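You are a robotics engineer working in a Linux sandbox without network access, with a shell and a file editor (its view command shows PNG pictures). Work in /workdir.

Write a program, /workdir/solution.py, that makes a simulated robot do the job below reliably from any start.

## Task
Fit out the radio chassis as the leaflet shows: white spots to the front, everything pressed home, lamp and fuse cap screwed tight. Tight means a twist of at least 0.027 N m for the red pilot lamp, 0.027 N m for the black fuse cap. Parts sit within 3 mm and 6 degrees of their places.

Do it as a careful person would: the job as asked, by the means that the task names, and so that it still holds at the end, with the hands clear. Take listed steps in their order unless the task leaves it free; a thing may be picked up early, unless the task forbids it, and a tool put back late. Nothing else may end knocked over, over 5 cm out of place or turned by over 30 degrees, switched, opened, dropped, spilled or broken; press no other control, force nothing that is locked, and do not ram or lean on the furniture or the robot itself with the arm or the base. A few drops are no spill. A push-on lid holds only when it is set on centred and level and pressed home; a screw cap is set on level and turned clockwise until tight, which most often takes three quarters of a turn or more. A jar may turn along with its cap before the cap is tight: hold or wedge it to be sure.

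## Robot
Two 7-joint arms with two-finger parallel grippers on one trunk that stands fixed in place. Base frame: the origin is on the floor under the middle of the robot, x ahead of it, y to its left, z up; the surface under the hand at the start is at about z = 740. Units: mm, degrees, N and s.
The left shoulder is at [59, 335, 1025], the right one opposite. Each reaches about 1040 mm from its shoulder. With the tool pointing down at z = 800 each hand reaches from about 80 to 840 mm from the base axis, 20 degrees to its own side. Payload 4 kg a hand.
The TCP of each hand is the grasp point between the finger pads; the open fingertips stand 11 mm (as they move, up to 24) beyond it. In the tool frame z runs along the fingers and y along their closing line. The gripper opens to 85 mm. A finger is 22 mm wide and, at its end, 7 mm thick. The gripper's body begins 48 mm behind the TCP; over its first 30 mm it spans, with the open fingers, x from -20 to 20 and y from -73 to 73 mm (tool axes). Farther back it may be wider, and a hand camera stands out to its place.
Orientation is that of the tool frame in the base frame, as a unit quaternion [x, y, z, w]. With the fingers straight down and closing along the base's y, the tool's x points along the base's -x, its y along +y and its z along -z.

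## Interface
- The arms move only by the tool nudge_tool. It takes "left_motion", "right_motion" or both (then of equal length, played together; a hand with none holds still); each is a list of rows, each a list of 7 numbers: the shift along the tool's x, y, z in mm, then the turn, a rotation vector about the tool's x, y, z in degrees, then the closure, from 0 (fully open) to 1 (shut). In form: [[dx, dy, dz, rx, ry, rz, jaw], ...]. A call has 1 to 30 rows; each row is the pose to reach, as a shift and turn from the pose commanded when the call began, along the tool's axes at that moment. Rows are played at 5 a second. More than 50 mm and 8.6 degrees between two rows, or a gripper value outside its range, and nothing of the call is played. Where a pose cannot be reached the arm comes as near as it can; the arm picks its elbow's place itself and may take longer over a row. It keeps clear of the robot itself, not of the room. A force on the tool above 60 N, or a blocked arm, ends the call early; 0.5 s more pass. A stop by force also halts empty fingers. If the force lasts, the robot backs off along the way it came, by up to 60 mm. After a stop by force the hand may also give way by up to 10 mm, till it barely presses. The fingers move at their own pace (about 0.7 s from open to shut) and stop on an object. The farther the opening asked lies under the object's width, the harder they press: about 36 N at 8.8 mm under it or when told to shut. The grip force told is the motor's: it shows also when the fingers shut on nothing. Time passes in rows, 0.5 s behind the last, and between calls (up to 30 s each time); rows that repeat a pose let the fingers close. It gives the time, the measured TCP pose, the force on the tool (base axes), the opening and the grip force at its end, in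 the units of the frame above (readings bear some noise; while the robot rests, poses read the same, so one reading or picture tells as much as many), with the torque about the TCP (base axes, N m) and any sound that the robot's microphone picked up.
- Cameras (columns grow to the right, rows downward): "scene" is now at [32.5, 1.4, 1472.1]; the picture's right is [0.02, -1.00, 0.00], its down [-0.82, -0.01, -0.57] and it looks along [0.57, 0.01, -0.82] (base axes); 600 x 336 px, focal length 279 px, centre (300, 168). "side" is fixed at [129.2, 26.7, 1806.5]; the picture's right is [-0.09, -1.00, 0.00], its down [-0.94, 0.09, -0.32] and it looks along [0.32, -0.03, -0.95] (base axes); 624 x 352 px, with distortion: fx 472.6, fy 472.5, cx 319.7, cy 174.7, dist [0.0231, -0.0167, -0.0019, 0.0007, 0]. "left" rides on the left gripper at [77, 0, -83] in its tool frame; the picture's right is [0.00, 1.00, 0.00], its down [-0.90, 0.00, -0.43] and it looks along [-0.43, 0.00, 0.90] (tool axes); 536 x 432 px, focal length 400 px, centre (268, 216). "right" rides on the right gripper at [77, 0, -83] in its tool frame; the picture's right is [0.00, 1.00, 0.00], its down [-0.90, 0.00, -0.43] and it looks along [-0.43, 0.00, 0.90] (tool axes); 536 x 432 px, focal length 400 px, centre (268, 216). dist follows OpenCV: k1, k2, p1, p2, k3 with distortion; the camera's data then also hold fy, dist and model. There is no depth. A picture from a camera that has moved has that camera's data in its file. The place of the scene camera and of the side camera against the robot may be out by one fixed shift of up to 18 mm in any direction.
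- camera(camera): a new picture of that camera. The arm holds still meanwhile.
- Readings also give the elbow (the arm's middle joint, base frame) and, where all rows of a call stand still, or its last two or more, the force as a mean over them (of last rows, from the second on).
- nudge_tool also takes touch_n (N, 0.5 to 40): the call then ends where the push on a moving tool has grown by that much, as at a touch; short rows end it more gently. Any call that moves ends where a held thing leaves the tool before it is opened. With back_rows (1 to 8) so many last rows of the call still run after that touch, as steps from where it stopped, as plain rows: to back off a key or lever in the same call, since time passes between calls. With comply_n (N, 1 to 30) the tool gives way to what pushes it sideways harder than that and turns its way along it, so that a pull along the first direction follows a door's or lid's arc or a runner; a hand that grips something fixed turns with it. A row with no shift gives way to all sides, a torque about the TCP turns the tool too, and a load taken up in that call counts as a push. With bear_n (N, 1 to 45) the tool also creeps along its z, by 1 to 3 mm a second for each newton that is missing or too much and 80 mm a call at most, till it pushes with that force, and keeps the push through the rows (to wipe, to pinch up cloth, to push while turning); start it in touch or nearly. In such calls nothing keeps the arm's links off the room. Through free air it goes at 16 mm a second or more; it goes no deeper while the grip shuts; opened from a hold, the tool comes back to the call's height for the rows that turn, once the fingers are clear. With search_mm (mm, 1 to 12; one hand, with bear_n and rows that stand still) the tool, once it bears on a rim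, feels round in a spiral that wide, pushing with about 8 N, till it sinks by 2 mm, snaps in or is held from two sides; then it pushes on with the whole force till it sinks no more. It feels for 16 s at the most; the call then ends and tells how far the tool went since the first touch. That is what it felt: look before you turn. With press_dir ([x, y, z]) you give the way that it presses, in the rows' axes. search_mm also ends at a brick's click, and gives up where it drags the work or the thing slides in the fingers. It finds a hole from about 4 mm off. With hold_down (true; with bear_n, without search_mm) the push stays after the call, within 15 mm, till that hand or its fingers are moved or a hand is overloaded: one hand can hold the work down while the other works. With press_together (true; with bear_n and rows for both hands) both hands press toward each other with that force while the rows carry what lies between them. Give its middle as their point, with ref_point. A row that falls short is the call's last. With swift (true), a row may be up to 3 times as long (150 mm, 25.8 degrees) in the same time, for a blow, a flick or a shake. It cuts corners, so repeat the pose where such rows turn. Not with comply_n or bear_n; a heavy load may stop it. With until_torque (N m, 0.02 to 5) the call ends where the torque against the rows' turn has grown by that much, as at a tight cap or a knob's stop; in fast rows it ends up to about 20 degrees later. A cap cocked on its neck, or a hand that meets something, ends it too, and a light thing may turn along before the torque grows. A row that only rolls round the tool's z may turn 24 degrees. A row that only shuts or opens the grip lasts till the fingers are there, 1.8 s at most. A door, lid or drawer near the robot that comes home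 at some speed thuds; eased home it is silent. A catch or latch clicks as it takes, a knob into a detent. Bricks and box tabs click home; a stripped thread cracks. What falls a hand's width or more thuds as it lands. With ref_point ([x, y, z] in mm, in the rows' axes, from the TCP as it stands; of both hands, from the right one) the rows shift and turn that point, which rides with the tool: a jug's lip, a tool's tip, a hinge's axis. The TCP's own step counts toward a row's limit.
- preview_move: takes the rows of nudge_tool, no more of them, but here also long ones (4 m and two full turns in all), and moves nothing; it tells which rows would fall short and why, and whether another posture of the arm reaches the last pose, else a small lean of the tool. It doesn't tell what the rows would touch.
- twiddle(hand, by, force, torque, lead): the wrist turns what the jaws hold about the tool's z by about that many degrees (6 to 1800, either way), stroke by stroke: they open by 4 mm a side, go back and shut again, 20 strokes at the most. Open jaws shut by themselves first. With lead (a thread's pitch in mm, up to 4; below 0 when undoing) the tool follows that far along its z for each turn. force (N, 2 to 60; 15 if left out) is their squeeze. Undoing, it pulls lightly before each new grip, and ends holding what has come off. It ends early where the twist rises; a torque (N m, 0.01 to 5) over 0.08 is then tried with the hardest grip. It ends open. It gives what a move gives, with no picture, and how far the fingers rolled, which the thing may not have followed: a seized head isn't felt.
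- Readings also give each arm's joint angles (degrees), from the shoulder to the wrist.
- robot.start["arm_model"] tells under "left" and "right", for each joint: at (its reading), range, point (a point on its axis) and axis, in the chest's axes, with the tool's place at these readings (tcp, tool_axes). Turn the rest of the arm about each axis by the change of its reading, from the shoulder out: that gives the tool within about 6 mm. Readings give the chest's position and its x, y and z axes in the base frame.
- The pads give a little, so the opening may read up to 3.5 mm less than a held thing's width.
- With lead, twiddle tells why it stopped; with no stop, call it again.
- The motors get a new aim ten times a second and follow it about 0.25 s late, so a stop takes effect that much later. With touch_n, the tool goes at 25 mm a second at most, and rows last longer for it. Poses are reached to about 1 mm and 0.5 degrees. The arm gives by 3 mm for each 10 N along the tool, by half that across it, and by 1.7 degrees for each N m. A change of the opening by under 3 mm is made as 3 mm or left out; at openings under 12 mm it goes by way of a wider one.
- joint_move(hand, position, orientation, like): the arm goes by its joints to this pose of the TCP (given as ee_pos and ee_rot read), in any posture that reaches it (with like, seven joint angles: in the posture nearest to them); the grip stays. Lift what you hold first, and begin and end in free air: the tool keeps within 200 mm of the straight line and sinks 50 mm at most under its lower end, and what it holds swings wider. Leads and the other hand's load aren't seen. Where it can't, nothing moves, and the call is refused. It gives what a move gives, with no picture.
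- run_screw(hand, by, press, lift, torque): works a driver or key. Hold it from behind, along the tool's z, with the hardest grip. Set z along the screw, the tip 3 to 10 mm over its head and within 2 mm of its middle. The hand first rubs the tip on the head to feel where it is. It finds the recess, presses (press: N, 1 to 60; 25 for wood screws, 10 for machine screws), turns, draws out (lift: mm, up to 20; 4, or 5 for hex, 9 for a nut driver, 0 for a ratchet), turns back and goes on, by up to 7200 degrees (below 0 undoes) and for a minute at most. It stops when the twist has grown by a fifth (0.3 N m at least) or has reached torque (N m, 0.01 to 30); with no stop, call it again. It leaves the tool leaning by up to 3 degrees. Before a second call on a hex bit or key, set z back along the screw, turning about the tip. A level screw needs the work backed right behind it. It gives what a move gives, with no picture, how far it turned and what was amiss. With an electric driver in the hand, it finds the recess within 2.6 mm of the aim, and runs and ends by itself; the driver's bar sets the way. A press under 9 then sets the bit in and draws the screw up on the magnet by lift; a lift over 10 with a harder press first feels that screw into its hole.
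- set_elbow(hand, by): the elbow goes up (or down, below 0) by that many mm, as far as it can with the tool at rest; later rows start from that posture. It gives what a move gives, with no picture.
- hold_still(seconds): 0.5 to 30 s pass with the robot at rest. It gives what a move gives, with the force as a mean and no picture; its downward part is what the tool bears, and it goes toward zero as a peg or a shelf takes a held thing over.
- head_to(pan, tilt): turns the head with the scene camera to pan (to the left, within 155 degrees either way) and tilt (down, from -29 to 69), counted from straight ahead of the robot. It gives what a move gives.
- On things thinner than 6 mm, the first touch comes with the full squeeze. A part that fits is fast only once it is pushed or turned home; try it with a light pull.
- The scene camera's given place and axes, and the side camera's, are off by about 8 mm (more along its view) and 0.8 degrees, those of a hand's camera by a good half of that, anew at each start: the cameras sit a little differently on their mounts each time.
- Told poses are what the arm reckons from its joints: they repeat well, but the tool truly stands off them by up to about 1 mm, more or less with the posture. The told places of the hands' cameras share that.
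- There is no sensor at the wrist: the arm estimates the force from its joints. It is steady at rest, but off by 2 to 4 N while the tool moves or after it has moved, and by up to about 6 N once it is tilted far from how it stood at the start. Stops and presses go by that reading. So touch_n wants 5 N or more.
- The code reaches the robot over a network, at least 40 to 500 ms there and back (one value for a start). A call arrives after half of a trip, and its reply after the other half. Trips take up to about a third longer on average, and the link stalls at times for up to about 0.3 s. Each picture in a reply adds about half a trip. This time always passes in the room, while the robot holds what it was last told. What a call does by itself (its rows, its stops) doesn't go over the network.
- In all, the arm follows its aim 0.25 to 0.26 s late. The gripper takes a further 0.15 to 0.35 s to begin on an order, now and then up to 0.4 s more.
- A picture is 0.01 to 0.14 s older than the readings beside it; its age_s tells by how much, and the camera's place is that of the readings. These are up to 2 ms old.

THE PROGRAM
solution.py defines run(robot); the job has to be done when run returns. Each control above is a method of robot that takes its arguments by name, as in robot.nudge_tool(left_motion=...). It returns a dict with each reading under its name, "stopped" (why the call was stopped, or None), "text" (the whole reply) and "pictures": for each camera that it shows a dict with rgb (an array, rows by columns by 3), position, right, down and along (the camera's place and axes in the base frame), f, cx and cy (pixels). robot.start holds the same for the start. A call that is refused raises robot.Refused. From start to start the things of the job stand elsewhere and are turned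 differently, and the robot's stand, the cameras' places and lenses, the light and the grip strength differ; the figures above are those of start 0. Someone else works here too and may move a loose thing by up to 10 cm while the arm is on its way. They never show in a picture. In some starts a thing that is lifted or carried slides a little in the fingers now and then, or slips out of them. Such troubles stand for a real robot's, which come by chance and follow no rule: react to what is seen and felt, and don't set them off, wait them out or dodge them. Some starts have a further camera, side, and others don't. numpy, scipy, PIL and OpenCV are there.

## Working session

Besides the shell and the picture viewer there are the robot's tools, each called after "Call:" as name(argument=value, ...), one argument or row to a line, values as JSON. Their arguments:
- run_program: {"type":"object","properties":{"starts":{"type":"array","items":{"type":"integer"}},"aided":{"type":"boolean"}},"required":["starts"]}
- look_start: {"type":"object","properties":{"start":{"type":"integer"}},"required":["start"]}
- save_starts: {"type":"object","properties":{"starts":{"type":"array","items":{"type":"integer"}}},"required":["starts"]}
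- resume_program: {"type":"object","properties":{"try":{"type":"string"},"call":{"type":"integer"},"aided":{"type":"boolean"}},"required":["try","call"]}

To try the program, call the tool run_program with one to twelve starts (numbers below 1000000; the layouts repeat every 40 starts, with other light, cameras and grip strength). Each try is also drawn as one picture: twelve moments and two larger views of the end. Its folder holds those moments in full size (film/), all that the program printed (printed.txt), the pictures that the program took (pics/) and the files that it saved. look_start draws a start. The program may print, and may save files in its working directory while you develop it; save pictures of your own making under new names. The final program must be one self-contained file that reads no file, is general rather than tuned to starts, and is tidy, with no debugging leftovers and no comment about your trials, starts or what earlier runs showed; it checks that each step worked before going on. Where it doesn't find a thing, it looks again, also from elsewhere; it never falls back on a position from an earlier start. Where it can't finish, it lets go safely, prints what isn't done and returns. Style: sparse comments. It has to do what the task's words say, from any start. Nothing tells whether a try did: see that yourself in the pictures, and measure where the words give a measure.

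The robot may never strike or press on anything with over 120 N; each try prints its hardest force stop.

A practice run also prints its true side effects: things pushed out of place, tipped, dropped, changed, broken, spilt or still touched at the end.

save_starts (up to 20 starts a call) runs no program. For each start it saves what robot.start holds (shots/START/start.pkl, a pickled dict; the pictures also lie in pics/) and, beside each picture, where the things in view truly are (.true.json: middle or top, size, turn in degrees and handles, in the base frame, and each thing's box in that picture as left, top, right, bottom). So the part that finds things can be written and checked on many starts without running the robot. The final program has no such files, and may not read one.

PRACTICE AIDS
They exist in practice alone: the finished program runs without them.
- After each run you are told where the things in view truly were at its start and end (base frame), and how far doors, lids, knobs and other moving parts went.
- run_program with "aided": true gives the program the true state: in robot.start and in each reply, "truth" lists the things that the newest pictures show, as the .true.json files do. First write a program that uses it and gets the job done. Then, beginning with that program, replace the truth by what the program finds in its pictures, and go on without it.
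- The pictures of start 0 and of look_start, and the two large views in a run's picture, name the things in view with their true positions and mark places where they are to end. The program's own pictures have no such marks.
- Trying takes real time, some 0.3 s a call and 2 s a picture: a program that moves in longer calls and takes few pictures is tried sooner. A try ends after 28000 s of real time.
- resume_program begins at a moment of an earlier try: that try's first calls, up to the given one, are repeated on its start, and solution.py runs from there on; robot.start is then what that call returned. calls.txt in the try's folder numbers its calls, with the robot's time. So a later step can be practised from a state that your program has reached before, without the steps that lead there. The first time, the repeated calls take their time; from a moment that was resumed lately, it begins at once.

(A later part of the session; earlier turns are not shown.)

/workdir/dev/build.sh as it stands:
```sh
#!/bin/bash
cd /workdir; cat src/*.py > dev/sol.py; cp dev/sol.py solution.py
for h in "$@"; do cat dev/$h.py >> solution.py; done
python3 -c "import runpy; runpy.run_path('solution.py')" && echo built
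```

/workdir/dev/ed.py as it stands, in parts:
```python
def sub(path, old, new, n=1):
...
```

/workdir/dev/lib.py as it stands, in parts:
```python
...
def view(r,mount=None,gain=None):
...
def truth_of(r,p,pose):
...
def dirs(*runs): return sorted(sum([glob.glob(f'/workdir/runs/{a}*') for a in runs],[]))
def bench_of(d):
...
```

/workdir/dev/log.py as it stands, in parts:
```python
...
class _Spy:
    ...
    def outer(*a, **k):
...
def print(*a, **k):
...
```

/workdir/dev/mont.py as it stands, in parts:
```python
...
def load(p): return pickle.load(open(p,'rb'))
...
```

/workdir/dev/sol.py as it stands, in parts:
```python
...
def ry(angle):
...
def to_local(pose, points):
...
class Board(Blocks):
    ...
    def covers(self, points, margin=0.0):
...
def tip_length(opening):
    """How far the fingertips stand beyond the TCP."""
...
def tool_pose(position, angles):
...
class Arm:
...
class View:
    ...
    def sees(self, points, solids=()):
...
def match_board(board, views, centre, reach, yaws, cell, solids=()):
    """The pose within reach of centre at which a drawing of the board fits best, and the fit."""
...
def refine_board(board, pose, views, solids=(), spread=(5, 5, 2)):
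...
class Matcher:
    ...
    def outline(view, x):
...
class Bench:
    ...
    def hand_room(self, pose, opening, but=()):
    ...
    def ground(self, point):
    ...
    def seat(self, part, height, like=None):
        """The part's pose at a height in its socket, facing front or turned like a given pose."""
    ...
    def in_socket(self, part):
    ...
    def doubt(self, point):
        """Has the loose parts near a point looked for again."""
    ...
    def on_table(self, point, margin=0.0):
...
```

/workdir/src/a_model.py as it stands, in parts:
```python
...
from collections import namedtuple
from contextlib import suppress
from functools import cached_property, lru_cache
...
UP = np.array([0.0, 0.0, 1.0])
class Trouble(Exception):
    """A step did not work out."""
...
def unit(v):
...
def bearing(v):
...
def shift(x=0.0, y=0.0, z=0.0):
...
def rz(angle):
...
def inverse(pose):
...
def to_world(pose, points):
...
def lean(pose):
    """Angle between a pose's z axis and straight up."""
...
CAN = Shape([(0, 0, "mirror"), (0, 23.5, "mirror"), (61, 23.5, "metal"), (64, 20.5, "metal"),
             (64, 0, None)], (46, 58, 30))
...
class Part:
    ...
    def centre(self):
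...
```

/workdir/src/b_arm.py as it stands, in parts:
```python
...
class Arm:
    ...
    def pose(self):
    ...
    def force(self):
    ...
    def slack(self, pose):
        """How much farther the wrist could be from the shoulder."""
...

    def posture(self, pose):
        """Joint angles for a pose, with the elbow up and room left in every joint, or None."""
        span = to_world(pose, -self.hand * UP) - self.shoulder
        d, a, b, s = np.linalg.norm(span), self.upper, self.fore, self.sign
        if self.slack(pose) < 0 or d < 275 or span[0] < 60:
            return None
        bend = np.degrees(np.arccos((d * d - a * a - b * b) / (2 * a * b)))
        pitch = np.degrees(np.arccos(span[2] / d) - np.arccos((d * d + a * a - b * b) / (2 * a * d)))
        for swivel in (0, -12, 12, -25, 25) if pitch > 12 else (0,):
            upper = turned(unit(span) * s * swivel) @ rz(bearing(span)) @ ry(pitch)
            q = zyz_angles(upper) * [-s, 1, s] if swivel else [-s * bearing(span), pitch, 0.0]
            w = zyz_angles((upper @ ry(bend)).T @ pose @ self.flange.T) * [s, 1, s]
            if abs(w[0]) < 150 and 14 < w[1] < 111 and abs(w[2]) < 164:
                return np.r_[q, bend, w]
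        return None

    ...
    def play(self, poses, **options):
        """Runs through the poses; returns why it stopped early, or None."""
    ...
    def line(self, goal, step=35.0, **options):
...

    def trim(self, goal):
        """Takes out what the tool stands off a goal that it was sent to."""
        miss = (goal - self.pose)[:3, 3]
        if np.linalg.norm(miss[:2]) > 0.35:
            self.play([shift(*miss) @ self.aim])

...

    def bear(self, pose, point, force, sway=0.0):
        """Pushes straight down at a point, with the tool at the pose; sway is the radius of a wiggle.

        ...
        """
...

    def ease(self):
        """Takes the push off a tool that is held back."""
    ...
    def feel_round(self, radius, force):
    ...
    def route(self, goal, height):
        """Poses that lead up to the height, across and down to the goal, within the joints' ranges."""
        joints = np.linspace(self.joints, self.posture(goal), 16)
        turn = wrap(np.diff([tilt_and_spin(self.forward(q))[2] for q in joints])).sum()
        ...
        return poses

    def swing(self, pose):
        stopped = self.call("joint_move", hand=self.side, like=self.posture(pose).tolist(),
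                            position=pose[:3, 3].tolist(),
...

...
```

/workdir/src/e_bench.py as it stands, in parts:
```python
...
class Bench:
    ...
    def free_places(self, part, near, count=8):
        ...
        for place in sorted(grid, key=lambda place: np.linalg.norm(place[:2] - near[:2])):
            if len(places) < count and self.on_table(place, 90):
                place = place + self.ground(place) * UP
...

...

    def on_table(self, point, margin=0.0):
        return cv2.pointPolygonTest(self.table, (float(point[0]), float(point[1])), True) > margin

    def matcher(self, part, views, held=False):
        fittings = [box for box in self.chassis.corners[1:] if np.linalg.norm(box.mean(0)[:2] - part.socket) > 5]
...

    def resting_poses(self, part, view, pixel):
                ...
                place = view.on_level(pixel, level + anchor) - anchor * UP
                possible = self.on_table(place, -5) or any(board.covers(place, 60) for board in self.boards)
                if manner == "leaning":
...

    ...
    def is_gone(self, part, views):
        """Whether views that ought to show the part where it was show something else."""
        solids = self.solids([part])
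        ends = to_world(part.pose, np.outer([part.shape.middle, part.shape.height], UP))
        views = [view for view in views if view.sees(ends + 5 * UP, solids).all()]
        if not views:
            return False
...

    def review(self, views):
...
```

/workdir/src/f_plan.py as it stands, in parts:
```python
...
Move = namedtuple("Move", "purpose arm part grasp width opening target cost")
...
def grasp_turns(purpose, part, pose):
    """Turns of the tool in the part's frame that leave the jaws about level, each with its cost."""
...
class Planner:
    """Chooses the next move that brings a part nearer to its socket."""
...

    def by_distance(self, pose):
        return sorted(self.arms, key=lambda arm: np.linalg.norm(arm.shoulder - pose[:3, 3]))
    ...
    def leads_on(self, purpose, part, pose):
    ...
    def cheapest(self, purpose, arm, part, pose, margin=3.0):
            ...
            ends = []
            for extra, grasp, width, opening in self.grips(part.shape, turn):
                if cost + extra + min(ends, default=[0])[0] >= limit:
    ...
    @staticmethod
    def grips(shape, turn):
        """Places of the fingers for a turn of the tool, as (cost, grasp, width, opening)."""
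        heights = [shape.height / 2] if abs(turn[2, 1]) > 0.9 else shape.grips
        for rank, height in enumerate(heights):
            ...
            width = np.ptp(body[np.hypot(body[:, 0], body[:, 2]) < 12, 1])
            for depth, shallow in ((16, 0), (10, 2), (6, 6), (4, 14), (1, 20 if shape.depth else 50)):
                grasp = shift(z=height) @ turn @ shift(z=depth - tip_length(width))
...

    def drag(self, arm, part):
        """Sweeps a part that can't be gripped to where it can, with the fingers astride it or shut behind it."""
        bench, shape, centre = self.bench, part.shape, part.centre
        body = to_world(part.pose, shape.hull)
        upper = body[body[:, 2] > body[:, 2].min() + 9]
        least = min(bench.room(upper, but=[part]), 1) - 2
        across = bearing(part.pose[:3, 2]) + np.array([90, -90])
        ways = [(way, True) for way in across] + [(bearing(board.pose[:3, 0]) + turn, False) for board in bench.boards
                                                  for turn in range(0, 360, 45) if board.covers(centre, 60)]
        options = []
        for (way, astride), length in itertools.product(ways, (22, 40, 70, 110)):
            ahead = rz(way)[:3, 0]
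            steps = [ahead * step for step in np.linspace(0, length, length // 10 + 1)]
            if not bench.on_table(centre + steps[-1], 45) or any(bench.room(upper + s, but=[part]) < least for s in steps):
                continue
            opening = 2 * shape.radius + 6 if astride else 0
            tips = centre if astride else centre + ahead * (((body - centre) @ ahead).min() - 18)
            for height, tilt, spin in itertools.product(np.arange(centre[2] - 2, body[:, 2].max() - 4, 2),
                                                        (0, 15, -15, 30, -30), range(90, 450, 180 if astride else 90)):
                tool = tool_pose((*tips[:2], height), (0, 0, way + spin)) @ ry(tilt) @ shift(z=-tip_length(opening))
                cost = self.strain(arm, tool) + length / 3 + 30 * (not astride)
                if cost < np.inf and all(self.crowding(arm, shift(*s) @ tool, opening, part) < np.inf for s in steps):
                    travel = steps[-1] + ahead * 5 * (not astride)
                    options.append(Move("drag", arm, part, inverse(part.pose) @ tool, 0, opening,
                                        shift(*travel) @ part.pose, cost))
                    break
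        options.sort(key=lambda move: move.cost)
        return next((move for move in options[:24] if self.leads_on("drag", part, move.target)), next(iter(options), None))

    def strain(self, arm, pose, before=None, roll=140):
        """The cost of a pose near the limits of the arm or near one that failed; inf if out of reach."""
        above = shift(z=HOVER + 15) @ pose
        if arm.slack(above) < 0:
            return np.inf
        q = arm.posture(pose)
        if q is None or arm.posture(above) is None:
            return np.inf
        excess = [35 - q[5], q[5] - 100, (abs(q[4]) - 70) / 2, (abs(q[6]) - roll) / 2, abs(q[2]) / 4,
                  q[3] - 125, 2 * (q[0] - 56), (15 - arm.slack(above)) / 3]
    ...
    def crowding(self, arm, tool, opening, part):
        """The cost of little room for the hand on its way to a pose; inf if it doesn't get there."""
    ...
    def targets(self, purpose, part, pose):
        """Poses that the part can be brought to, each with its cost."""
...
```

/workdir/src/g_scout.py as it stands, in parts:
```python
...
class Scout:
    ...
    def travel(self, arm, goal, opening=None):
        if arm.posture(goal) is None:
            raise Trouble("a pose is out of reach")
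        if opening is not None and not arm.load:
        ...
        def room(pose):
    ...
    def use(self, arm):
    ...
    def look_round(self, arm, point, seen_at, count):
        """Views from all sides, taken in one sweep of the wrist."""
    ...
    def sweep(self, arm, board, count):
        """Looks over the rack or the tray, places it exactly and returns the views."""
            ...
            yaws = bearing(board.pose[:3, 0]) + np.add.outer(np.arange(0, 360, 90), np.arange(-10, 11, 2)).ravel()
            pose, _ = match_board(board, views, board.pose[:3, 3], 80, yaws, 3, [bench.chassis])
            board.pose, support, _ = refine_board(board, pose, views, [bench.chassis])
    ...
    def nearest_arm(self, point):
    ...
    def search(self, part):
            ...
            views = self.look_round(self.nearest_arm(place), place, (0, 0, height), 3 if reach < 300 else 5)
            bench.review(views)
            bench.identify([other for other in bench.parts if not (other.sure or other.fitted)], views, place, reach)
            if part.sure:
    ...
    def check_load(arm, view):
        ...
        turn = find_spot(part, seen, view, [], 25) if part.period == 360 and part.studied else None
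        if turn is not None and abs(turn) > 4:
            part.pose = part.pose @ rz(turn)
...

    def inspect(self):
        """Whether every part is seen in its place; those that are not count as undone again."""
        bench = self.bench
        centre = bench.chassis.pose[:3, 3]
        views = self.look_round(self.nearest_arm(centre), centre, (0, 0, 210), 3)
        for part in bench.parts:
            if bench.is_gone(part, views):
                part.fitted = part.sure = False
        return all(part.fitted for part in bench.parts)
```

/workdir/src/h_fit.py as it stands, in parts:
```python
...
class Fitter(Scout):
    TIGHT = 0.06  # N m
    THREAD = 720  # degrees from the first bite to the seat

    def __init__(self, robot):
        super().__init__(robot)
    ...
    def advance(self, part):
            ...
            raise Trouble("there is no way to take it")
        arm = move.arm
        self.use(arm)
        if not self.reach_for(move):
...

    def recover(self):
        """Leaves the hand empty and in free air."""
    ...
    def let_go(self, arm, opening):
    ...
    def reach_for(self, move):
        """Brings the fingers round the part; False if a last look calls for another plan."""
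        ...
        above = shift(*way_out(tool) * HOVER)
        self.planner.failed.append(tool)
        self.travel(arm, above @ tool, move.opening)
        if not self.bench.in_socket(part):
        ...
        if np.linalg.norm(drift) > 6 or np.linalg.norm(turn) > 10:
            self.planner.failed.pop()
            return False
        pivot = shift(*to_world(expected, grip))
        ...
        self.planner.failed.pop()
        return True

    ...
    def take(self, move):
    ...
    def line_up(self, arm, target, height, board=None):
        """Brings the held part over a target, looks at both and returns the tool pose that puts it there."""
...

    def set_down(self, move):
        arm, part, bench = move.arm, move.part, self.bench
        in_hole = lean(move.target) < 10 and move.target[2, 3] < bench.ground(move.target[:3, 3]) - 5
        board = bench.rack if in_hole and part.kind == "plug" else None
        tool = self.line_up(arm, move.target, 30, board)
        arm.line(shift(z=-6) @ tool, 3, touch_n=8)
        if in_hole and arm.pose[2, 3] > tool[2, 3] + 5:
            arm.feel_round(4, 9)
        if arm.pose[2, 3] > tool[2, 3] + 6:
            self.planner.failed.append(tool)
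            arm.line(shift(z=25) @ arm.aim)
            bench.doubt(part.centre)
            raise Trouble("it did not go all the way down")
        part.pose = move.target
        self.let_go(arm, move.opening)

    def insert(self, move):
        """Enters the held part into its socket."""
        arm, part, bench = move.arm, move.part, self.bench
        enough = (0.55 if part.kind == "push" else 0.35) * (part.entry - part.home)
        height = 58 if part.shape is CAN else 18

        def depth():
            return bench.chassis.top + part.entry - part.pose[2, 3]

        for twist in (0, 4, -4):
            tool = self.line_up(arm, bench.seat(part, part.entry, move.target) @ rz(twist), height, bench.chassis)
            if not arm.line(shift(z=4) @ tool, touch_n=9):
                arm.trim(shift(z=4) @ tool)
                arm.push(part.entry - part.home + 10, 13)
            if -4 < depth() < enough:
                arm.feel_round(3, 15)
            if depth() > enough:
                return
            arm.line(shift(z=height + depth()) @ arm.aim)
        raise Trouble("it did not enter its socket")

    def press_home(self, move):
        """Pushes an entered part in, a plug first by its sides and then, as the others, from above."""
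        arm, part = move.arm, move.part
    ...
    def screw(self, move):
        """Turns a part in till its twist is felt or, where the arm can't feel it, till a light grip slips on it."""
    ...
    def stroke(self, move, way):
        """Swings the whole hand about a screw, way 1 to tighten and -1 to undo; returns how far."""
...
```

```bash
cd /workdir && cat > dev/e20.py <<'EOF'
from ed import *
# --- arm: spare, descend
span('src/b_arm.py', '    def posture(self, pose):', '        bend = np.degrees', '''    def posture(self, pose, spare=4.0):
        """Joint angles for a pose, with the elbow up and some room to spare in every joint, or None."""
        span = to_world(pose, -self.hand * UP) - self.shoulder
        d, a, b, s = np.linalg.norm(span), self.upper, self.fore, self.sign
        if min(self.slack(pose) + 8, d - 267, span[0] - 52) < 2 * spare:
            return None
''')
sub('src/b_arm.py', 'if abs(w[0]) < 150 and 14 < w[1] < 111 and abs(w[2]) < 164:', 'if min((162 - abs(w[0])) / 3, w[1] - 10, 115 - w[1], (172 - abs(w[2])) / 2) > spare:')
sub('src/b_arm.py', 'np.linspace(self.joints, self.posture(goal), 16)', 'np.linspace(self.joints, self.posture(goal, 0), 16)')
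sub('src/b_arm.py', 'like=self.posture(pose).tolist()', 'like=self.posture(pose, 0).tolist()')
sub('src/g_scout.py', '''        if arm.posture(goal) is None:
            raise''', '''        if arm.posture(goal, 0) is None:
            raise''')
span('src/b_arm.py', '    def trim(self, goal):', '    def bear(', '''    def descend(self, over, depth, force):
        """Brings the tool exactly to a pose and from there down, till it meets the force."""
        if self.line(over, touch_n=9):
            return
        miss = (over - self.pose)[:3, 3]
        if np.linalg.norm(miss[:2]) > 0.35:
            self.play([shift(*miss) @ self.aim])
        self.line(shift(z=-depth) @ self.aim, 1.5, touch_n=force)

''')
# --- planner
sub('src/a_model.py', 'from contextlib import suppress', 'from contextlib import contextmanager, suppress')
sub('src/f_plan.py', '''    def by_distance(self, pose):''', '''    @contextmanager
    def attempt(self, tool):
        """Has later plans shun a tool pose if what is done there goes wrong."""
        try:
            yield
        except Trouble:
            self.failed.append(tool)
            raise

    def by_distance(self, pose):''')
sub('src/f_plan.py', 'self.grips(part.shape, turn)', 'self.grips(part, turn)')
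sub('src/f_plan.py', '''    def grips(shape, turn):
        """Places of the fingers for a turn of the tool, as (cost, grasp, width, opening)."""
''', '''    def grips(part, turn):
        """Places of the fingers for a turn of the tool, as (cost, grasp, width, opening)."""
        shape = part.shape
        depths = [(16, 0)] * (part.kind != "screw") + [(10, 2), (6, 6), (4, 14), (1, 20 if shape.depth else 50)]
''')
sub('src/f_plan.py', 'for depth, shallow in ((16, 0), (10, 2), (6, 6), (4, 14), (1, 20 if shape.depth else 50)):', 'for depth, shallow in depths:')
sub('src/f_plan.py', '''            if not bench.on_table(centre + steps[-1], 45) or any(bench.room(upper + s, but=[part]) < least for s in steps):
                continue
''', '''            near, far = (np.linalg.norm((centre + steps[i] - arm.shoulder)[:2]) for i in (0, -1))
            if (far > max(near + 3, 660) or not bench.on_table(centre + steps[-1], 45)
                    or any(bench.room(upper + step, but=[part]) < least for step in steps)):
                continue
''')
sub('src/f_plan.py', '''            for height, tilt, spin in itertools.product(np.arange(centre[2] - 2, body[:, 2].max() - 4, 2),
                                                        (0, 15, -15, 30, -30), range(90, 450, 180 if astride else 90)):''',
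'''            for height, tilt, spin in itertools.product(np.arange(centre[2] - 2, body[:, 2].max() - 4, 2),
                                                        sorted(range(-45, 46, 15), key=abs),
                                                        range(90, 450, 180 if astride else 90)):''')
# --- fitter
span('src/h_fit.py', '        arm = move.arm\n        self.use(arm)', '    def recover(self):', '''        self.use(move.arm)
        with self.planner.attempt(move.part.pose @ move.grasp):
            if not self.reach_for(move):
                return
            if move.purpose == "drag":
                return self.drag(move)
            self.take(move)
        with self.planner.attempt(move.target @ move.grasp):
            if move.purpose == "fit":
                self.mount(move)
            else:
                self.set_down(move)

    def mount(self, move):
        part = move.part
        move.arm.sounds = ""
        if not self.bench.in_socket(part):
            self.insert(move)
        elif part.kind == "screw":
            self.stroke(move, -1)
        if part.kind == "screw":
            self.screw(move)
        else:
            self.press_home(move)
        part.pose, part.fitted = self.bench.seat(part, part.home), True

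''')
sub('src/h_fit.py', '''        self.planner.failed.append(tool)
        self.travel(arm, above @ tool, move.opening)''', '''        self.travel(arm, above @ tool, move.opening)''')
sub('src/h_fit.py', '''            self.planner.failed.pop()
            return False''', '''            return False''')
sub('src/h_fit.py', '''        self.planner.failed.pop()
        return True''', '''        return True''')
span('src/h_fit.py', '    def set_down(self, move):', '    def press_home(', '''    def set_down(self, move):
        arm, part, bench = move.arm, move.part, self.bench
        in_hole = lean(move.target) < 10 and move.target[2, 3] < bench.ground(move.target[:3, 3]) - 5
        tool = self.line_up(arm, move.target, 30, bench.rack if in_hole and part.kind == "plug" else None)
        for aside in self.PROBES if in_hole else self.PROBES[:1]:
            over = shift(*to_world(rz(bearing(tool[:3, 1]) - 90), (*aside, 18))) @ tool
            arm.descend(over, 24, 8)
            if arm.pose[2, 3] < tool[2, 3] + (6 if in_hole else 12):
                part.pose = move.target
                return self.let_go(arm, move.opening)
            arm.line(shift(z=6) @ arm.aim)
        arm.line(shift(z=20) @ arm.aim)
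        bench.doubt(part.centre)
        raise Trouble("it did not go all the way down")

    def insert(self, move):
        """Enters the held part into its socket."""
        arm, part, bench = move.arm, move.part, self.bench
        enough = (0.55 if part.kind == "push" else 0.35) * (part.entry - part.home)
        height = 58 if part.shape is CAN else 18
        along_jaws = unit(np.cross((move.target @ move.grasp)[:3, 1], UP))

        def depth():
            return bench.chassis.top + part.entry - part.pose[2, 3]

        for aside, twist in ((0, 0), (2.3, 0), (-2.3, 0), (0, 4), (0, -4)):
            mouth = shift(*aside * along_jaws) @ bench.seat(part, part.entry, move.target) @ rz(twist)
            tool = self.line_up(arm, mouth, height, bench.chassis)
            arm.descend(shift(z=4) @ tool, part.entry - part.home + 10, 13)
            if -4 < depth() < enough:
                part.pose = shift(z=min(depth(), 0)) @ part.pose
                arm.grasp = inverse(part.pose) @ arm.pose
                arm.feel_round(3, 15)
            if depth() > enough:
                return arm.ease()
            arm.line(shift(z=height + depth()) @ arm.aim)
        raise Trouble("it did not enter its socket")

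''')
sub('src/h_fit.py', '''    THREAD = 720  # degrees from the first bite to the seat
''', '''    THREAD = 720  # degrees from the first bite to the seat
    PROBES = ((0, 0), (3.5, 0), (-3.5, 0), (7, 0), (-7, 0), (0, 3), (0, -3))  # along and across the jaws
''')
sub('src/g_scout.py', 'abs(turn) > 4:', 'abs(turn) > 2.5:')
EOF
cd dev && cat ed.py && cd .. && python3 -c "
import sys; sys.path.insert(0,'dev'); exec(open('dev/e20.py').read())" && dev/build.sh log; sed -n 114,137p src/c_view.py; sed -n 213,228p src/c_view.py; sed -n 42,50p src/c_view.py; cat dev/t_insp.py
```

```text
def sub(path, old, new, n=1):
    p='/workdir/'+(path if '/' in path else 'src/'+path+'.py'); s=open(p).read()
    assert s.count(old)>=1, ('missing', path, old[:60])
    assert n==0 or s.count(old)==n, ('count', s.count(old), path, old[:60])
    open(p,'w').write(s.replace(old,new))
def span(path, start, end, new):
    p='/workdir/'+(path if '/' in path else 'src/'+path+'.py'); s=open(p).read()
    i=s.index(start); j=s.index(end,i+1) if end else len(s)
    open(p,'w').write(s[:i]+new+s[j:])
built
def match_board(board, views, centre, reach, yaws, cell, solids=()):
    """The pose within reach of centre at which a drawing of the board fits best, and the fit."""
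    plan = level_grid(np.eye(4), board.half + 14, cell)[..., :2]
    inside = (abs(plan) < board.half).all(-1)
    drawing = np.where(inside[..., None], board.colour, BAIZE).astype(np.float32)
    for x, y, radius, colour in board.discs:
        drawing[np.linalg.norm(plan - [x, y], axis=-1) < radius] = colour
    weights = np.float32([1, 1, 0.4])
    drawing = chroma(cv2.GaussianBlur(drawing, (0, 0), 0.8)) * weights
    origin = shift(centre[0], centre[1], board.top)
    grid = level_grid(origin, [np.hypot(*board.half + 14) + reach] * 2, cell)
    photo = plan_photo(views, grid, solids) * weights
    photo = np.where(np.isnan(photo), drawing.mean((0, 1)), photo)
    best = (None, -1.0)
    for yaw in yaws:
        cells = level_grid(rz(yaw), board.half + 14 + reach, cell)[..., :2] / cell + len(grid) // 2
        scores = cv2.matchTemplate(View.sample(photo, cells), drawing, cv2.TM_CCOEFF_NORMED)
        x, y = np.meshgrid(*((np.arange(n) - (n - 1) / 2) * cell for n in scores.shape[::-1]))
        i = np.where(np.hypot(x, y) <= reach, scores, -1).argmax()
        if scores.flat[i] > best[1]:
            best = origin @ rz(yaw) @ shift(x.flat[i], y.flat[i]), float(scores.flat[i])
    return best


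def board_outline(board, view, pose, solids):
    edges = board.edges()
    seen = view.sees(to_world(pose, edges[0]), solids)
    return [column[seen] for column in edges]


def refine_board(board, pose, views, solids=(), spread=(5, 5, 2)):
    def moved(x):
        return pose @ shift(x[0], x[1]) @ rz(x[2])

    outlines = {view: board_outline(board, view, pose, solids) for view in views}
    x, support, count = fit_edges(views, lambda view, x: outlines[view],
                                  lambda view, x, points: view.project(to_world(moved(x), points)), spread)
    return moved(x), support, count


    def sees(self, points, solids=()):
        pixels = self.project(points)
        seen = ((pixels > 2) & (pixels < self.size - 3)).all(-1)
        if self.fingers:
            seen[seen] = ~self.fingers.hides(points[seen], self.eye, 0.8)
        for solid in solids:
            seen[seen] = ~solid.hides(points[seen], self.eye)
        return seen

from lib import *
import re
I=[]
for d in sorted(sum([glob.glob(f'/workdir/runs/{a}*') for a in sys.argv[1:]],[])):
    rs=[r for r in recs(d.split('/')[-1]) if len(r['fitted'])==17][:3]
    if len(rs)<3: continue
    V=[dec(r) for r in rs]; b,P=scene(rs[0]); out=[]
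    for p in b.parts:
        solids=b.solids([p]); ends=to_world(p.pose,np.outer([p.shape.middle,p.shape.height],UP)); vs=[v for v in V if v.sees(ends+5*UP,solids).all()]
        if not vs: out.append('-'); continue
        pose,s=refine_part(p.shape,p.pose,vs,solids,(1.5,1.5,.5,1,1,2),reaches=(4,2,1.5)); out.append('%.0f/%.0f'%(b.matcher(p,vs,held=True).rate(pose[None],0)[0]*100,s*100))
    print(d[-3:],' '.join(out))
    if d[-3:] in('183','176','187','167','196','190'): I+=[crop(v,P['clear valve'].centre,60,200,d[-3:]) for v in V[:2]]
mont(I,6,'/workdir/pics/m.png',1)
```

```bash
cd /workdir && cat > dev/e21.py <<'EOF'
from ed import *
span('src/g_scout.py', '    def inspect(self):', None, '''    def inspect(self):
        """Whether every part is seen in its place; those that two looks miss count as undone again."""
        bench = self.bench
        centre = bench.chassis.pose[:3, 3]
        arm = self.nearest_arm(centre)
        views = self.look_round(arm, centre, (0, 0, 210), 3)
        for part in bench.parts:
            if bench.is_gone(part, views) and bench.is_gone(part, self.look_round(arm, part.centre, (0, 0, 160), 4)):
                part.fitted = part.sure = False
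        return all(part.fitted for part in bench.parts)
''')
sub('src/e_bench.py', '''        solids = self.solids([part])
        ends = to_world(part.pose, np.outer([part.shape.middle, part.shape.height], UP))
        views = [view for view in views if view.sees(ends + 5 * UP, solids).all()]
''', '''        covered = [other for other in self.parts if other.socket == part.socket and part.shape is CAN]
        solids = self.solids([part, *covered])
        ends = to_world(part.pose, np.outer([part.shape.middle, part.shape.height], UP))
        views = [view for view in views if view.sees(ends + 5 * UP, solids).all()]
''')
sub('src/g_scout.py', 'pose, _ = match_board(board, views, board.pose[:3, 3], 80, yaws, 3, [bench.chassis])', 'pose, _ = match_board(board, views, board.pose[:3, 3], 120, yaws, 3, [bench.chassis])')
sub('src/g_scout.py', '''            bench.review(views)
''', '''            _, support, count = refine_board(store, store.pose, views, [bench.chassis])
            if support < 0.25 and count > 100:
                views += self.sweep(self.nearest_arm(store.pose[:3, 3]), store, 3)
            bench.review(views)
''')
EOF
python3 -c "
import sys; sys.path.insert(0,'dev'); exec(open('dev/e21.py').read())" && dev/build.sh log; cd dev; time python3 t_insp.py 015 017
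```

```text
built
124 76/77 37/70 73/87 66/51 66/53 62/76 58/65 - - - - - - 53/62 60/60 51/62 52/73
129 75/74 63/58 66/79 64/51 64/56 69/68 41/75 - - - - - - 60/54 71/62 63/59 62/73
133 68/82 58/69 60/79 52/52 57/58 66/72 30/48 - - - - - - 45/65 59/56 53/65 51/72
153 65/71 60/72 65/86 56/51 61/61 67/72 41/75 - - - - - - 54/60 65/67 61/64 53/80
167 77/81 61/72 62/85 60/57 65/62 68/68 40/75 - - - - - - 57/60 68/64 53/65 50/68
172 74/83 65/67 66/88 63/52 65/65 71/77 46/82 - - - - - - 59/68 62/62 61/75 61/77
176 76/85 63/71 68/83 63/53 65/51 68/70 61/74 - - - - - - 44/40 62/52 52/52 59/62
182 69/82 60/78 59/88 53/62 54/66 58/66 33/71 - - - - - - 58/58 67/66 54/70 57/65
183 75/76 66/73 56/85 59/57 61/57 72/68 49/76 - - - - - - 52/36 68/59 54/60 54/67
184 77/79 37/70 75/86 65/48 65/62 67/67 71/60 - - - - - - 60/49 67/56 57/62 52/74
187 73/72 63/74 67/73 62/48 62/53 68/61 28/77 - - - - - - 61/40 44/44 61/55 60/71
190 77/84 46/69 71/92 66/52 62/59 68/78 49/77 - - - - - - 61/59 62/59 59/72 61/73
196 75/69 54/71 65/81 70/62 70/57 65/65 60/79 - - - - - - 65/60 72/66 60/76 61/81
199 75/87 55/68 65/84 63/52 64/62 66/73 54/72 - - - - - - 58/61 69/67 60/66 52/72
real	0m7.212s
user	0m6.795s
sys	0m0.318s
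```

```bash
cd /workdir/dev && sed -i 's/solids=b.solids(\[p\]); ends/solids=b.solids([p]+[o for o in b.parts if o.socket==p.socket and p.shape is CAN]); ends/' t_insp.py && python3 t_insp.py 015 017 | awk '{print $1,$12,$13,$14}' | tr '\n' ';'; echo; ls ../runs/*/bench.pkl | sed 's/.*runs.//; s/.bench.pkl//' | tr '\n' ' '; (timeout 560 python3 t_plan.py 013 > /tmp/plan013.txt 2>&1 &) ; timeout 560 python3 t_plan.py 012 ; cat /tmp/plan013.txt
```

```text
124 48/71 67/60 60/73;129 43/63 66/52 71/52;133 48/71 68/63 72/64;153 48/66 65/64 72/70;167 50/67 66/65 71/72;172 54/73 69/75 71/67;176 48/61 63/64 68/62;182 66/72 72/59 68/64;183 52/68 65/48 67/61;184 53/77 71/67 67/67;187 52/68 67/71 74/61;190 49/75 70/74 66/65;196 53/77 71/76 67/63;199 49/79 67/68 72/63;
011_start53 011_start62 012_start42 012_start44 012_start49 012_start56 012_start58 012_start63 012_start66 012_start67 012_start70 012_start73 012_start76 012_start79 014_start120 014_start122 014_start123 015_start124 015_start129 015_start133 015_start142 015_start153 015_start156 017_start166 017_start167 017_start172 017_start174 017_start176 017_start182 017_start183 017_start184 017_start187 017_start190 017_start196 017_start199 2: capac:S245r17F9 crysc:S194F9 cleav:S112F14 goldv:S144F14 redv:S121F13 (1s)
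4: capac:S152F35 bluec:L73S190r9F9 goldv:S151F17 (3s)
9: capac:S228F8 crysc:L65S158F8 bluec:S166F20 greec:L92S135F22 greyv:S141r9F30 goldv:L18S148F17 (6s)
16: capac:S173F12 yellc:S161F7 cleav:L14S135F16 greyv:L17S128F39 goldv:S124F64 redv:S131F96 (2s)
18: crysc:NONE!!! crysc:NONE!!! bluec:L26S257r17F7 yellc:S194F5 cleav:L14S142r9F41 (2s)
23: capac:S240r24F6 bluec:S266r17F9 redv:S143F11 (2s)
26: crysc:L54S161F6 greec:L55S140F45 cleav:S123F19 goldv:L14S139F19 redv:S164F34 (6s)
27: crysc:L102S163F14 bluec:S137F8 greec:S143F12 cleav:L63r17S137F16 goldv:S174F32 redv:S124F21 (3s)
30: bluec:L17S166F27 yellc:S143F9 cleav:L72S114F69 (1s)
33: capac:S179F16 crysc:D67L68S169F7 greec:L16S236r9F8 goldv:S134F15 (19s)
36: capac:S47F23 crysc:L34S159F7 bluec:L72r17S189r9F13 cleav:S159F45 redv:S159r9F14 (2s)
39: crysc:L43S177F8 cleav:S174r17F9 greyv:L34S140F22 redv:S127F22 (2s)
```

```bash
cd /workdir/dev && timeout 500 python3 t_plan.py 014 017_start166 017_start174 017_start187; cat > t18.py <<'EOF'
from lib import *
d=dirs('012_start58')[0]; b,P=bench_of(d)
p=P['crystal']; print(p.pose.round(2), p.centre, to_local(b.rack.pose,p.centre), to_local(b.chassis.pose,p.centre))
for o in b.parts:
    if o is not p and o.pose is not None and np.linalg.norm(o.centre-p.centre)<130: print(o.name,o.centre.round(),lean(o.pose))
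print(b.rack.pose[:3,3],bearing(b.rack.pose[:3,0]), b.leaflet.pose[:3,3])
EOF
python3 t18.py; python3 lib.py 012_start58 3 0.6 7 9 11
```

```text
0: bluec:L79S173r9F26 yellc:L106r17S174r9F26 greyv:S117F30 goldv:S175F15 (7s)
2: capac:S245r17F9 crysc:S194F9 cleav:S127F7 goldv:S149F14 redv:S204r9F7 (1s)
3: crysc:L58S155F6 bluec:S172F9 yellc:S159F12 cleav:S140F8 greyv:L18S229r24F18 goldv:S123F18 (2s)
6: bluec:S166F16 yellc:S225F16 cleav:D37L61r9S135F49 goldv:S190r9F43 redv:D50D48D48D50D37D50 redv:D37D50D37D50D37D50 (13s)
14: tuning knob:UNSEEN crysc:L57S198F10 redv:L96r24S127F55 (1s)
27: crysc:L97S163F14 bluec:S132F13 greec:S143F12 greyv:S185r17F17 goldv:S174F32 redv:S123F20 (2s)
[[ -0.7    0.12   0.71 312.72]
 [  0.7   -0.07   0.71 207.65]
 [  0.14   0.99  -0.04 752.12]
 [  0.     0.     0.     1.  ]] [331.08 226.04 751.19] [ -43.9  -157.4    -7.81] [-364.66 -196.82  -42.81]
[482.14 163.72 759.  ] -96.83495610902156 [ 607.85 -297.06  740.  ]
```

View /workdir/pics/m.png

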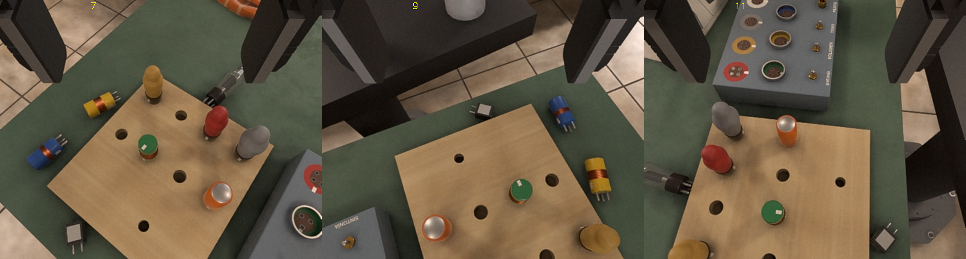

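```bash
cd /workdir/dev && cat > t18.py <<'EOF'
from lib import *
import collections
def why(run,name,pre=()):
    d=dirs(run)[0]; b,P=bench_of(d); n=int(d.split('start')[-1])
    class R: start=pickle.load(open(f'/workdir/shots/{n%40}/start.pkl','rb'))
    pl=Planner(b,(Arm(R,'left'),Arm(R,'right'))); p=P[name]
    for o in b.parts:
        if o is p: break
        o.pose,o.fitted=b.seat(o,o.home),True
    print(name,p.pose.round(2).tolist(),'rackframe',to_local(b.rack.pose,to_world(p.pose,[[0,0,0],[0,0,p.shape.height]])).round(), 'room',b.room(to_world(p.pose,p.shape.hull),but=[p]))
    for arm in pl.arms:
      for purpose in ('stand','lay'):
        T=grasp_turns(purpose,p,p.pose); c=collections.Counter(); best=-99
        for cost,turn in T:
            rough=shift(z=p.shape.grips[0])@turn@shift(z=-10)
            if pl.strain(arm,p.pose@rough)==np.inf: c['strain']+=1; continue
            ok=[pl.crowding(arm,p.pose@g,o,p)<np.inf for e,g,w,o in pl.grips(p,turn)]
            best=max(best,max(b.hand_room(p.pose@g,o,[p]) for e,g,w,o in pl.grips(p,turn)))
            c['ok' if any(ok) else 'crowd']+=1
        print(' ',arm.side,purpose,dict(c),round(best,1),len(pl.targets(purpose,p,p.pose)))
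    return b,P,pl
if __name__=='__main__':
  why('012_start58','crystal'); why('017_start166','red valve'); 
  for x in truth_of(dirs('017_start166')[0]) if 0 else []: print(x)
EOF
python3 t18.py; grep -n "def truth_of" -A8 lib.py; python3 lib.py 017_start166 3 0.6 7 9 11
```

```text
crystal [[-0.7, 0.12, 0.71, 312.72], [0.7, -0.07, 0.71, 207.65], [0.14, 0.99, -0.04, 752.12], [0.0, 0.0, 0.0, 1.0]] rackframe [[ -23. -173.   -7.]
 [ -56. -148.   -8.]] room -0.5309813502938141
  left stand {'crowd': 8} -3.7 72
  left lay {'crowd': 40, 'strain': 6} 0.9 90
  right stand {'strain': 8} -99 72
  right lay {'strain': 12, 'crowd': 34} 0.9 90
red valve [[-1.0, -0.0, 0.03, 832.11], [0.03, -0.03, 1.0, 317.34], [-0.0, 1.0, 0.03, 754.31], [0.0, 0.0, 0.0, 1.0]] rackframe [[ -44.  168.   -5.]
 [-138.  151.   -2.]] room -0.07446064747603032
  left stand {'strain': 66, 'crowd': 4} -5.5 144
  left lay {'strain': 184, 'crowd': 42} -3.7 126
  right stand {'strain': 70} -99 144
  right lay {'strain': 226} -99 126
52:def truth_of(r,p,pose):
53-    c=to_world(pose,UP*p.shape.height/2)
54-    tt=[x for x in r['truth'] or [] if x['name'] in NM and _P[NM[x['name']]].colour==p.colour and _P[NM[x['name']]].shape.height==p.shape.height]
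55-    return min(tt,key=lambda x:np.linalg.norm(c-x['centre'])) if tt else None
56-def recs(*runs):
57-    for d in sorted(sum([glob.glob(f'/workdir/runs/{a}*') for a in runs],[])):
58-        for f in sorted(glob.glob(d+'/p[0-9]*.pkl')):
59-            r=pickle.load(open(f,'rb')); r['id']=d.split('/')[-1].replace('_start','.')+'.'+f[-7:-4]; r['dir']=d; r['i']=int(f[-7:-4]); yield r
60-def dec(r):
```

View /workdir/pics/m.png

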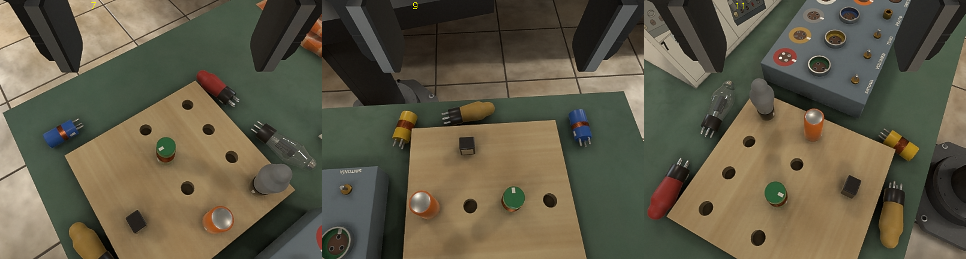

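```bash
cd /workdir && cat > dev/e22.py <<'EOF'
from ed import *
span('src/f_plan.py', '    def drag(self, arm, part):', '    def strain(', '''    def drag(self, arm, part):
        """A sweep that takes a part to where it can be gripped, or else at least not out of reach."""
        def distance(pose):
            return np.linalg.norm((pose[:3, 3] - arm.shoulder)[:2])

        moves = sorted(self.drags(arm, part), key=lambda move: move.cost)
        good = (move for move in moves[:30] if self.leads_on("drag", part, move.target))
        harmless = (move for move in moves if distance(move.target) < max(distance(part.pose), 660))
        return next(itertools.chain(good, harmless), None)

    def drags(self, arm, part):
        """The sweeps that there is room for, with the fingers astride the part or shut behind it."""
        bench, shape, centre = self.bench, part.shape, part.centre
        body = to_world(part.pose, shape.hull)
        upper = body[body[:, 2] > body[:, 2].min() + 9]
        least_room, least_inset = min(bench.room(upper, but=[part]), 1) - 2, min(bench.inset(centre) - 5, 45)
        ways = [(bearing(part.pose[:3, 2]) + turn, True) for turn in (90, -90)]
        ways += [(bearing(board.pose[:3, 0]) + turn, False)
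                 for board in bench.boards for turn in range(0, 360, 15) if board.covers(centre, 60)]
        for (way, astride), length in itertools.product(ways, (22, 40, 70, 110)):
            ahead = rz(way)[:3, 0]
            steps = [ahead * step for step in np.linspace(0, length, length // 10 + 1)]
            if (bench.inset(centre + steps[-1]) < least_inset
                    or any(bench.room(upper + step, but=[part]) < least_room for step in steps)):
                continue
            opening = 2 * shape.radius + 6 if astride else 0
            tips = centre if astride else centre + ahead * (((body - centre) @ ahead).min() - 18)
            for height, tilt, spin in itertools.product(np.arange(centre[2] - 2, body[:, 2].max() - 4, 2),
                                                        sorted(range(-45, 46, 15), key=abs),
                                                        range(90, 450, 180 if astride else 90)):
                tool = tool_pose((*tips[:2], height), (0, 0, way + spin)) @ ry(tilt) @ shift(z=-tip_length(opening))
                cost = self.strain(arm, tool) + length / 3 + 30 * (not astride)
                if cost < np.inf and all(self.crowding(arm, shift(*s) @ tool, opening, part) < np.inf for s in steps):
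                    target = shift(*steps[-1] + ahead * 5 * (not astride)) @ part.pose
                    yield Move("drag", arm, part, inverse(part.pose) @ tool, 0, opening, target, cost)
                    break

''')
span('src/e_bench.py', '    def on_table(self', '    def matcher(', '''    def inset(self, point):
        """How far a point lies inside the table's outline."""
        return cv2.pointPolygonTest(self.table, (float(point[0]), float(point[1])), True)

''')
sub('src/e_bench.py', 'self.on_table(place, 90)', 'self.inset(place) > 90')
sub('src/e_bench.py', 'self.on_table(place, -5)', 'self.inset(place) > -5')
EOF
python3 -c "
import sys; sys.path.insert(0,'dev'); exec(open('dev/e22.py').read())" && dev/build.sh log; grep -n on_table src/*.py; cd dev; timeout 500 python3 t_plan.py -v 017_start166 012_start58 012_start73 | grep -v "coil\|gold\|capac"
```

```text
built
  crystal drag left 89 w=0/0 tips=[-27   0  -8] [326 183 773][  0   0 173] roll 0 > [335 258 773][  0   0 173] 8.3s
  crystal lay left 82 w=41/53 tips=[ 1 -6 20] [340 293 767][ 13  16 -45] roll 2 > [420 231 785][  9   8 -50] 2.2s
  crystal stand left 162 w=23/35 tips=[ 0 -1 29] [437 251 785][ -29   34 -140] roll 0 > [498 268 794][-42  15  70] 0.3s
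  clear valve lay left 14 w=40/52 tips=[  0 -16  71] [691 133 767][  1   2 -16] roll -0 > [493 171 786][  1   2 -20] 0.4s
  clear valve stand left 142 w=40/52 tips=[-1 -4 69] [503 170 792][  7  40 -24] roll 9 > [491 204 831][ -39   22 -119] 0.4s
18: crysc:D89L82S162F17 bluec:L26S257r17F7 yellc:S194F5 cleav:L14S142r9F41 (8s)
  crystal drag left 67 w=0/0 tips=[18  0 59] [529  97 782][ -0   0 -89] roll 0 > [414  94 782][ -0   0 -89] 28.3s
  crystal lay left 68 w=41/53 tips=[ 0 -6 20] [373  96 777][   1    2 -117] roll 2 > [427 177 785][-1  3 10] 2.9s
  crystal stand left 169 w=23/35 tips=[-0 -1 29] [422 202 785][-44  -8 100] roll 0 > [580 348 794][-45   0 -90] 0.2s
  clear valve drag left 37 w=0/0 tips=[-43   8   1] [771 273 787][-12  -8 124] roll 0 > [786 250 787][-12  -8 124] 7.1s
  clear valve lay left 93 w=29/41 tips=[ 1 -4 27] [826 225 776][-18 -16 -93] roll -17 > [713 354 792][ -23  -13 -101] 1.1s
  clear valve stand left 137 w=40/52 tips=[-0 -5 69] [708 292 793][32 -6 80] roll 0 > [661 349 829][-50 -17 109] 0.7s
  red valve drag left 37 w=0/0 tips=[  5  -4 112] [824 430 777][  1 -15   4] roll 0 > [825 403 777][  1 -15   4] 6.6s
  red valve lay left 94 w=29/36 tips=[-1 -4 26] [829 316 774][  1 -17 -92] roll -17 > [698 274 793][  -7  -16 -120] 0.9s
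  red valve stand left 162 w=33/45 tips=[-1 -5 63] [725 315 791][ -28    7 -123] roll -9 > [643 234 821][-59   9  81] 0.1s
```

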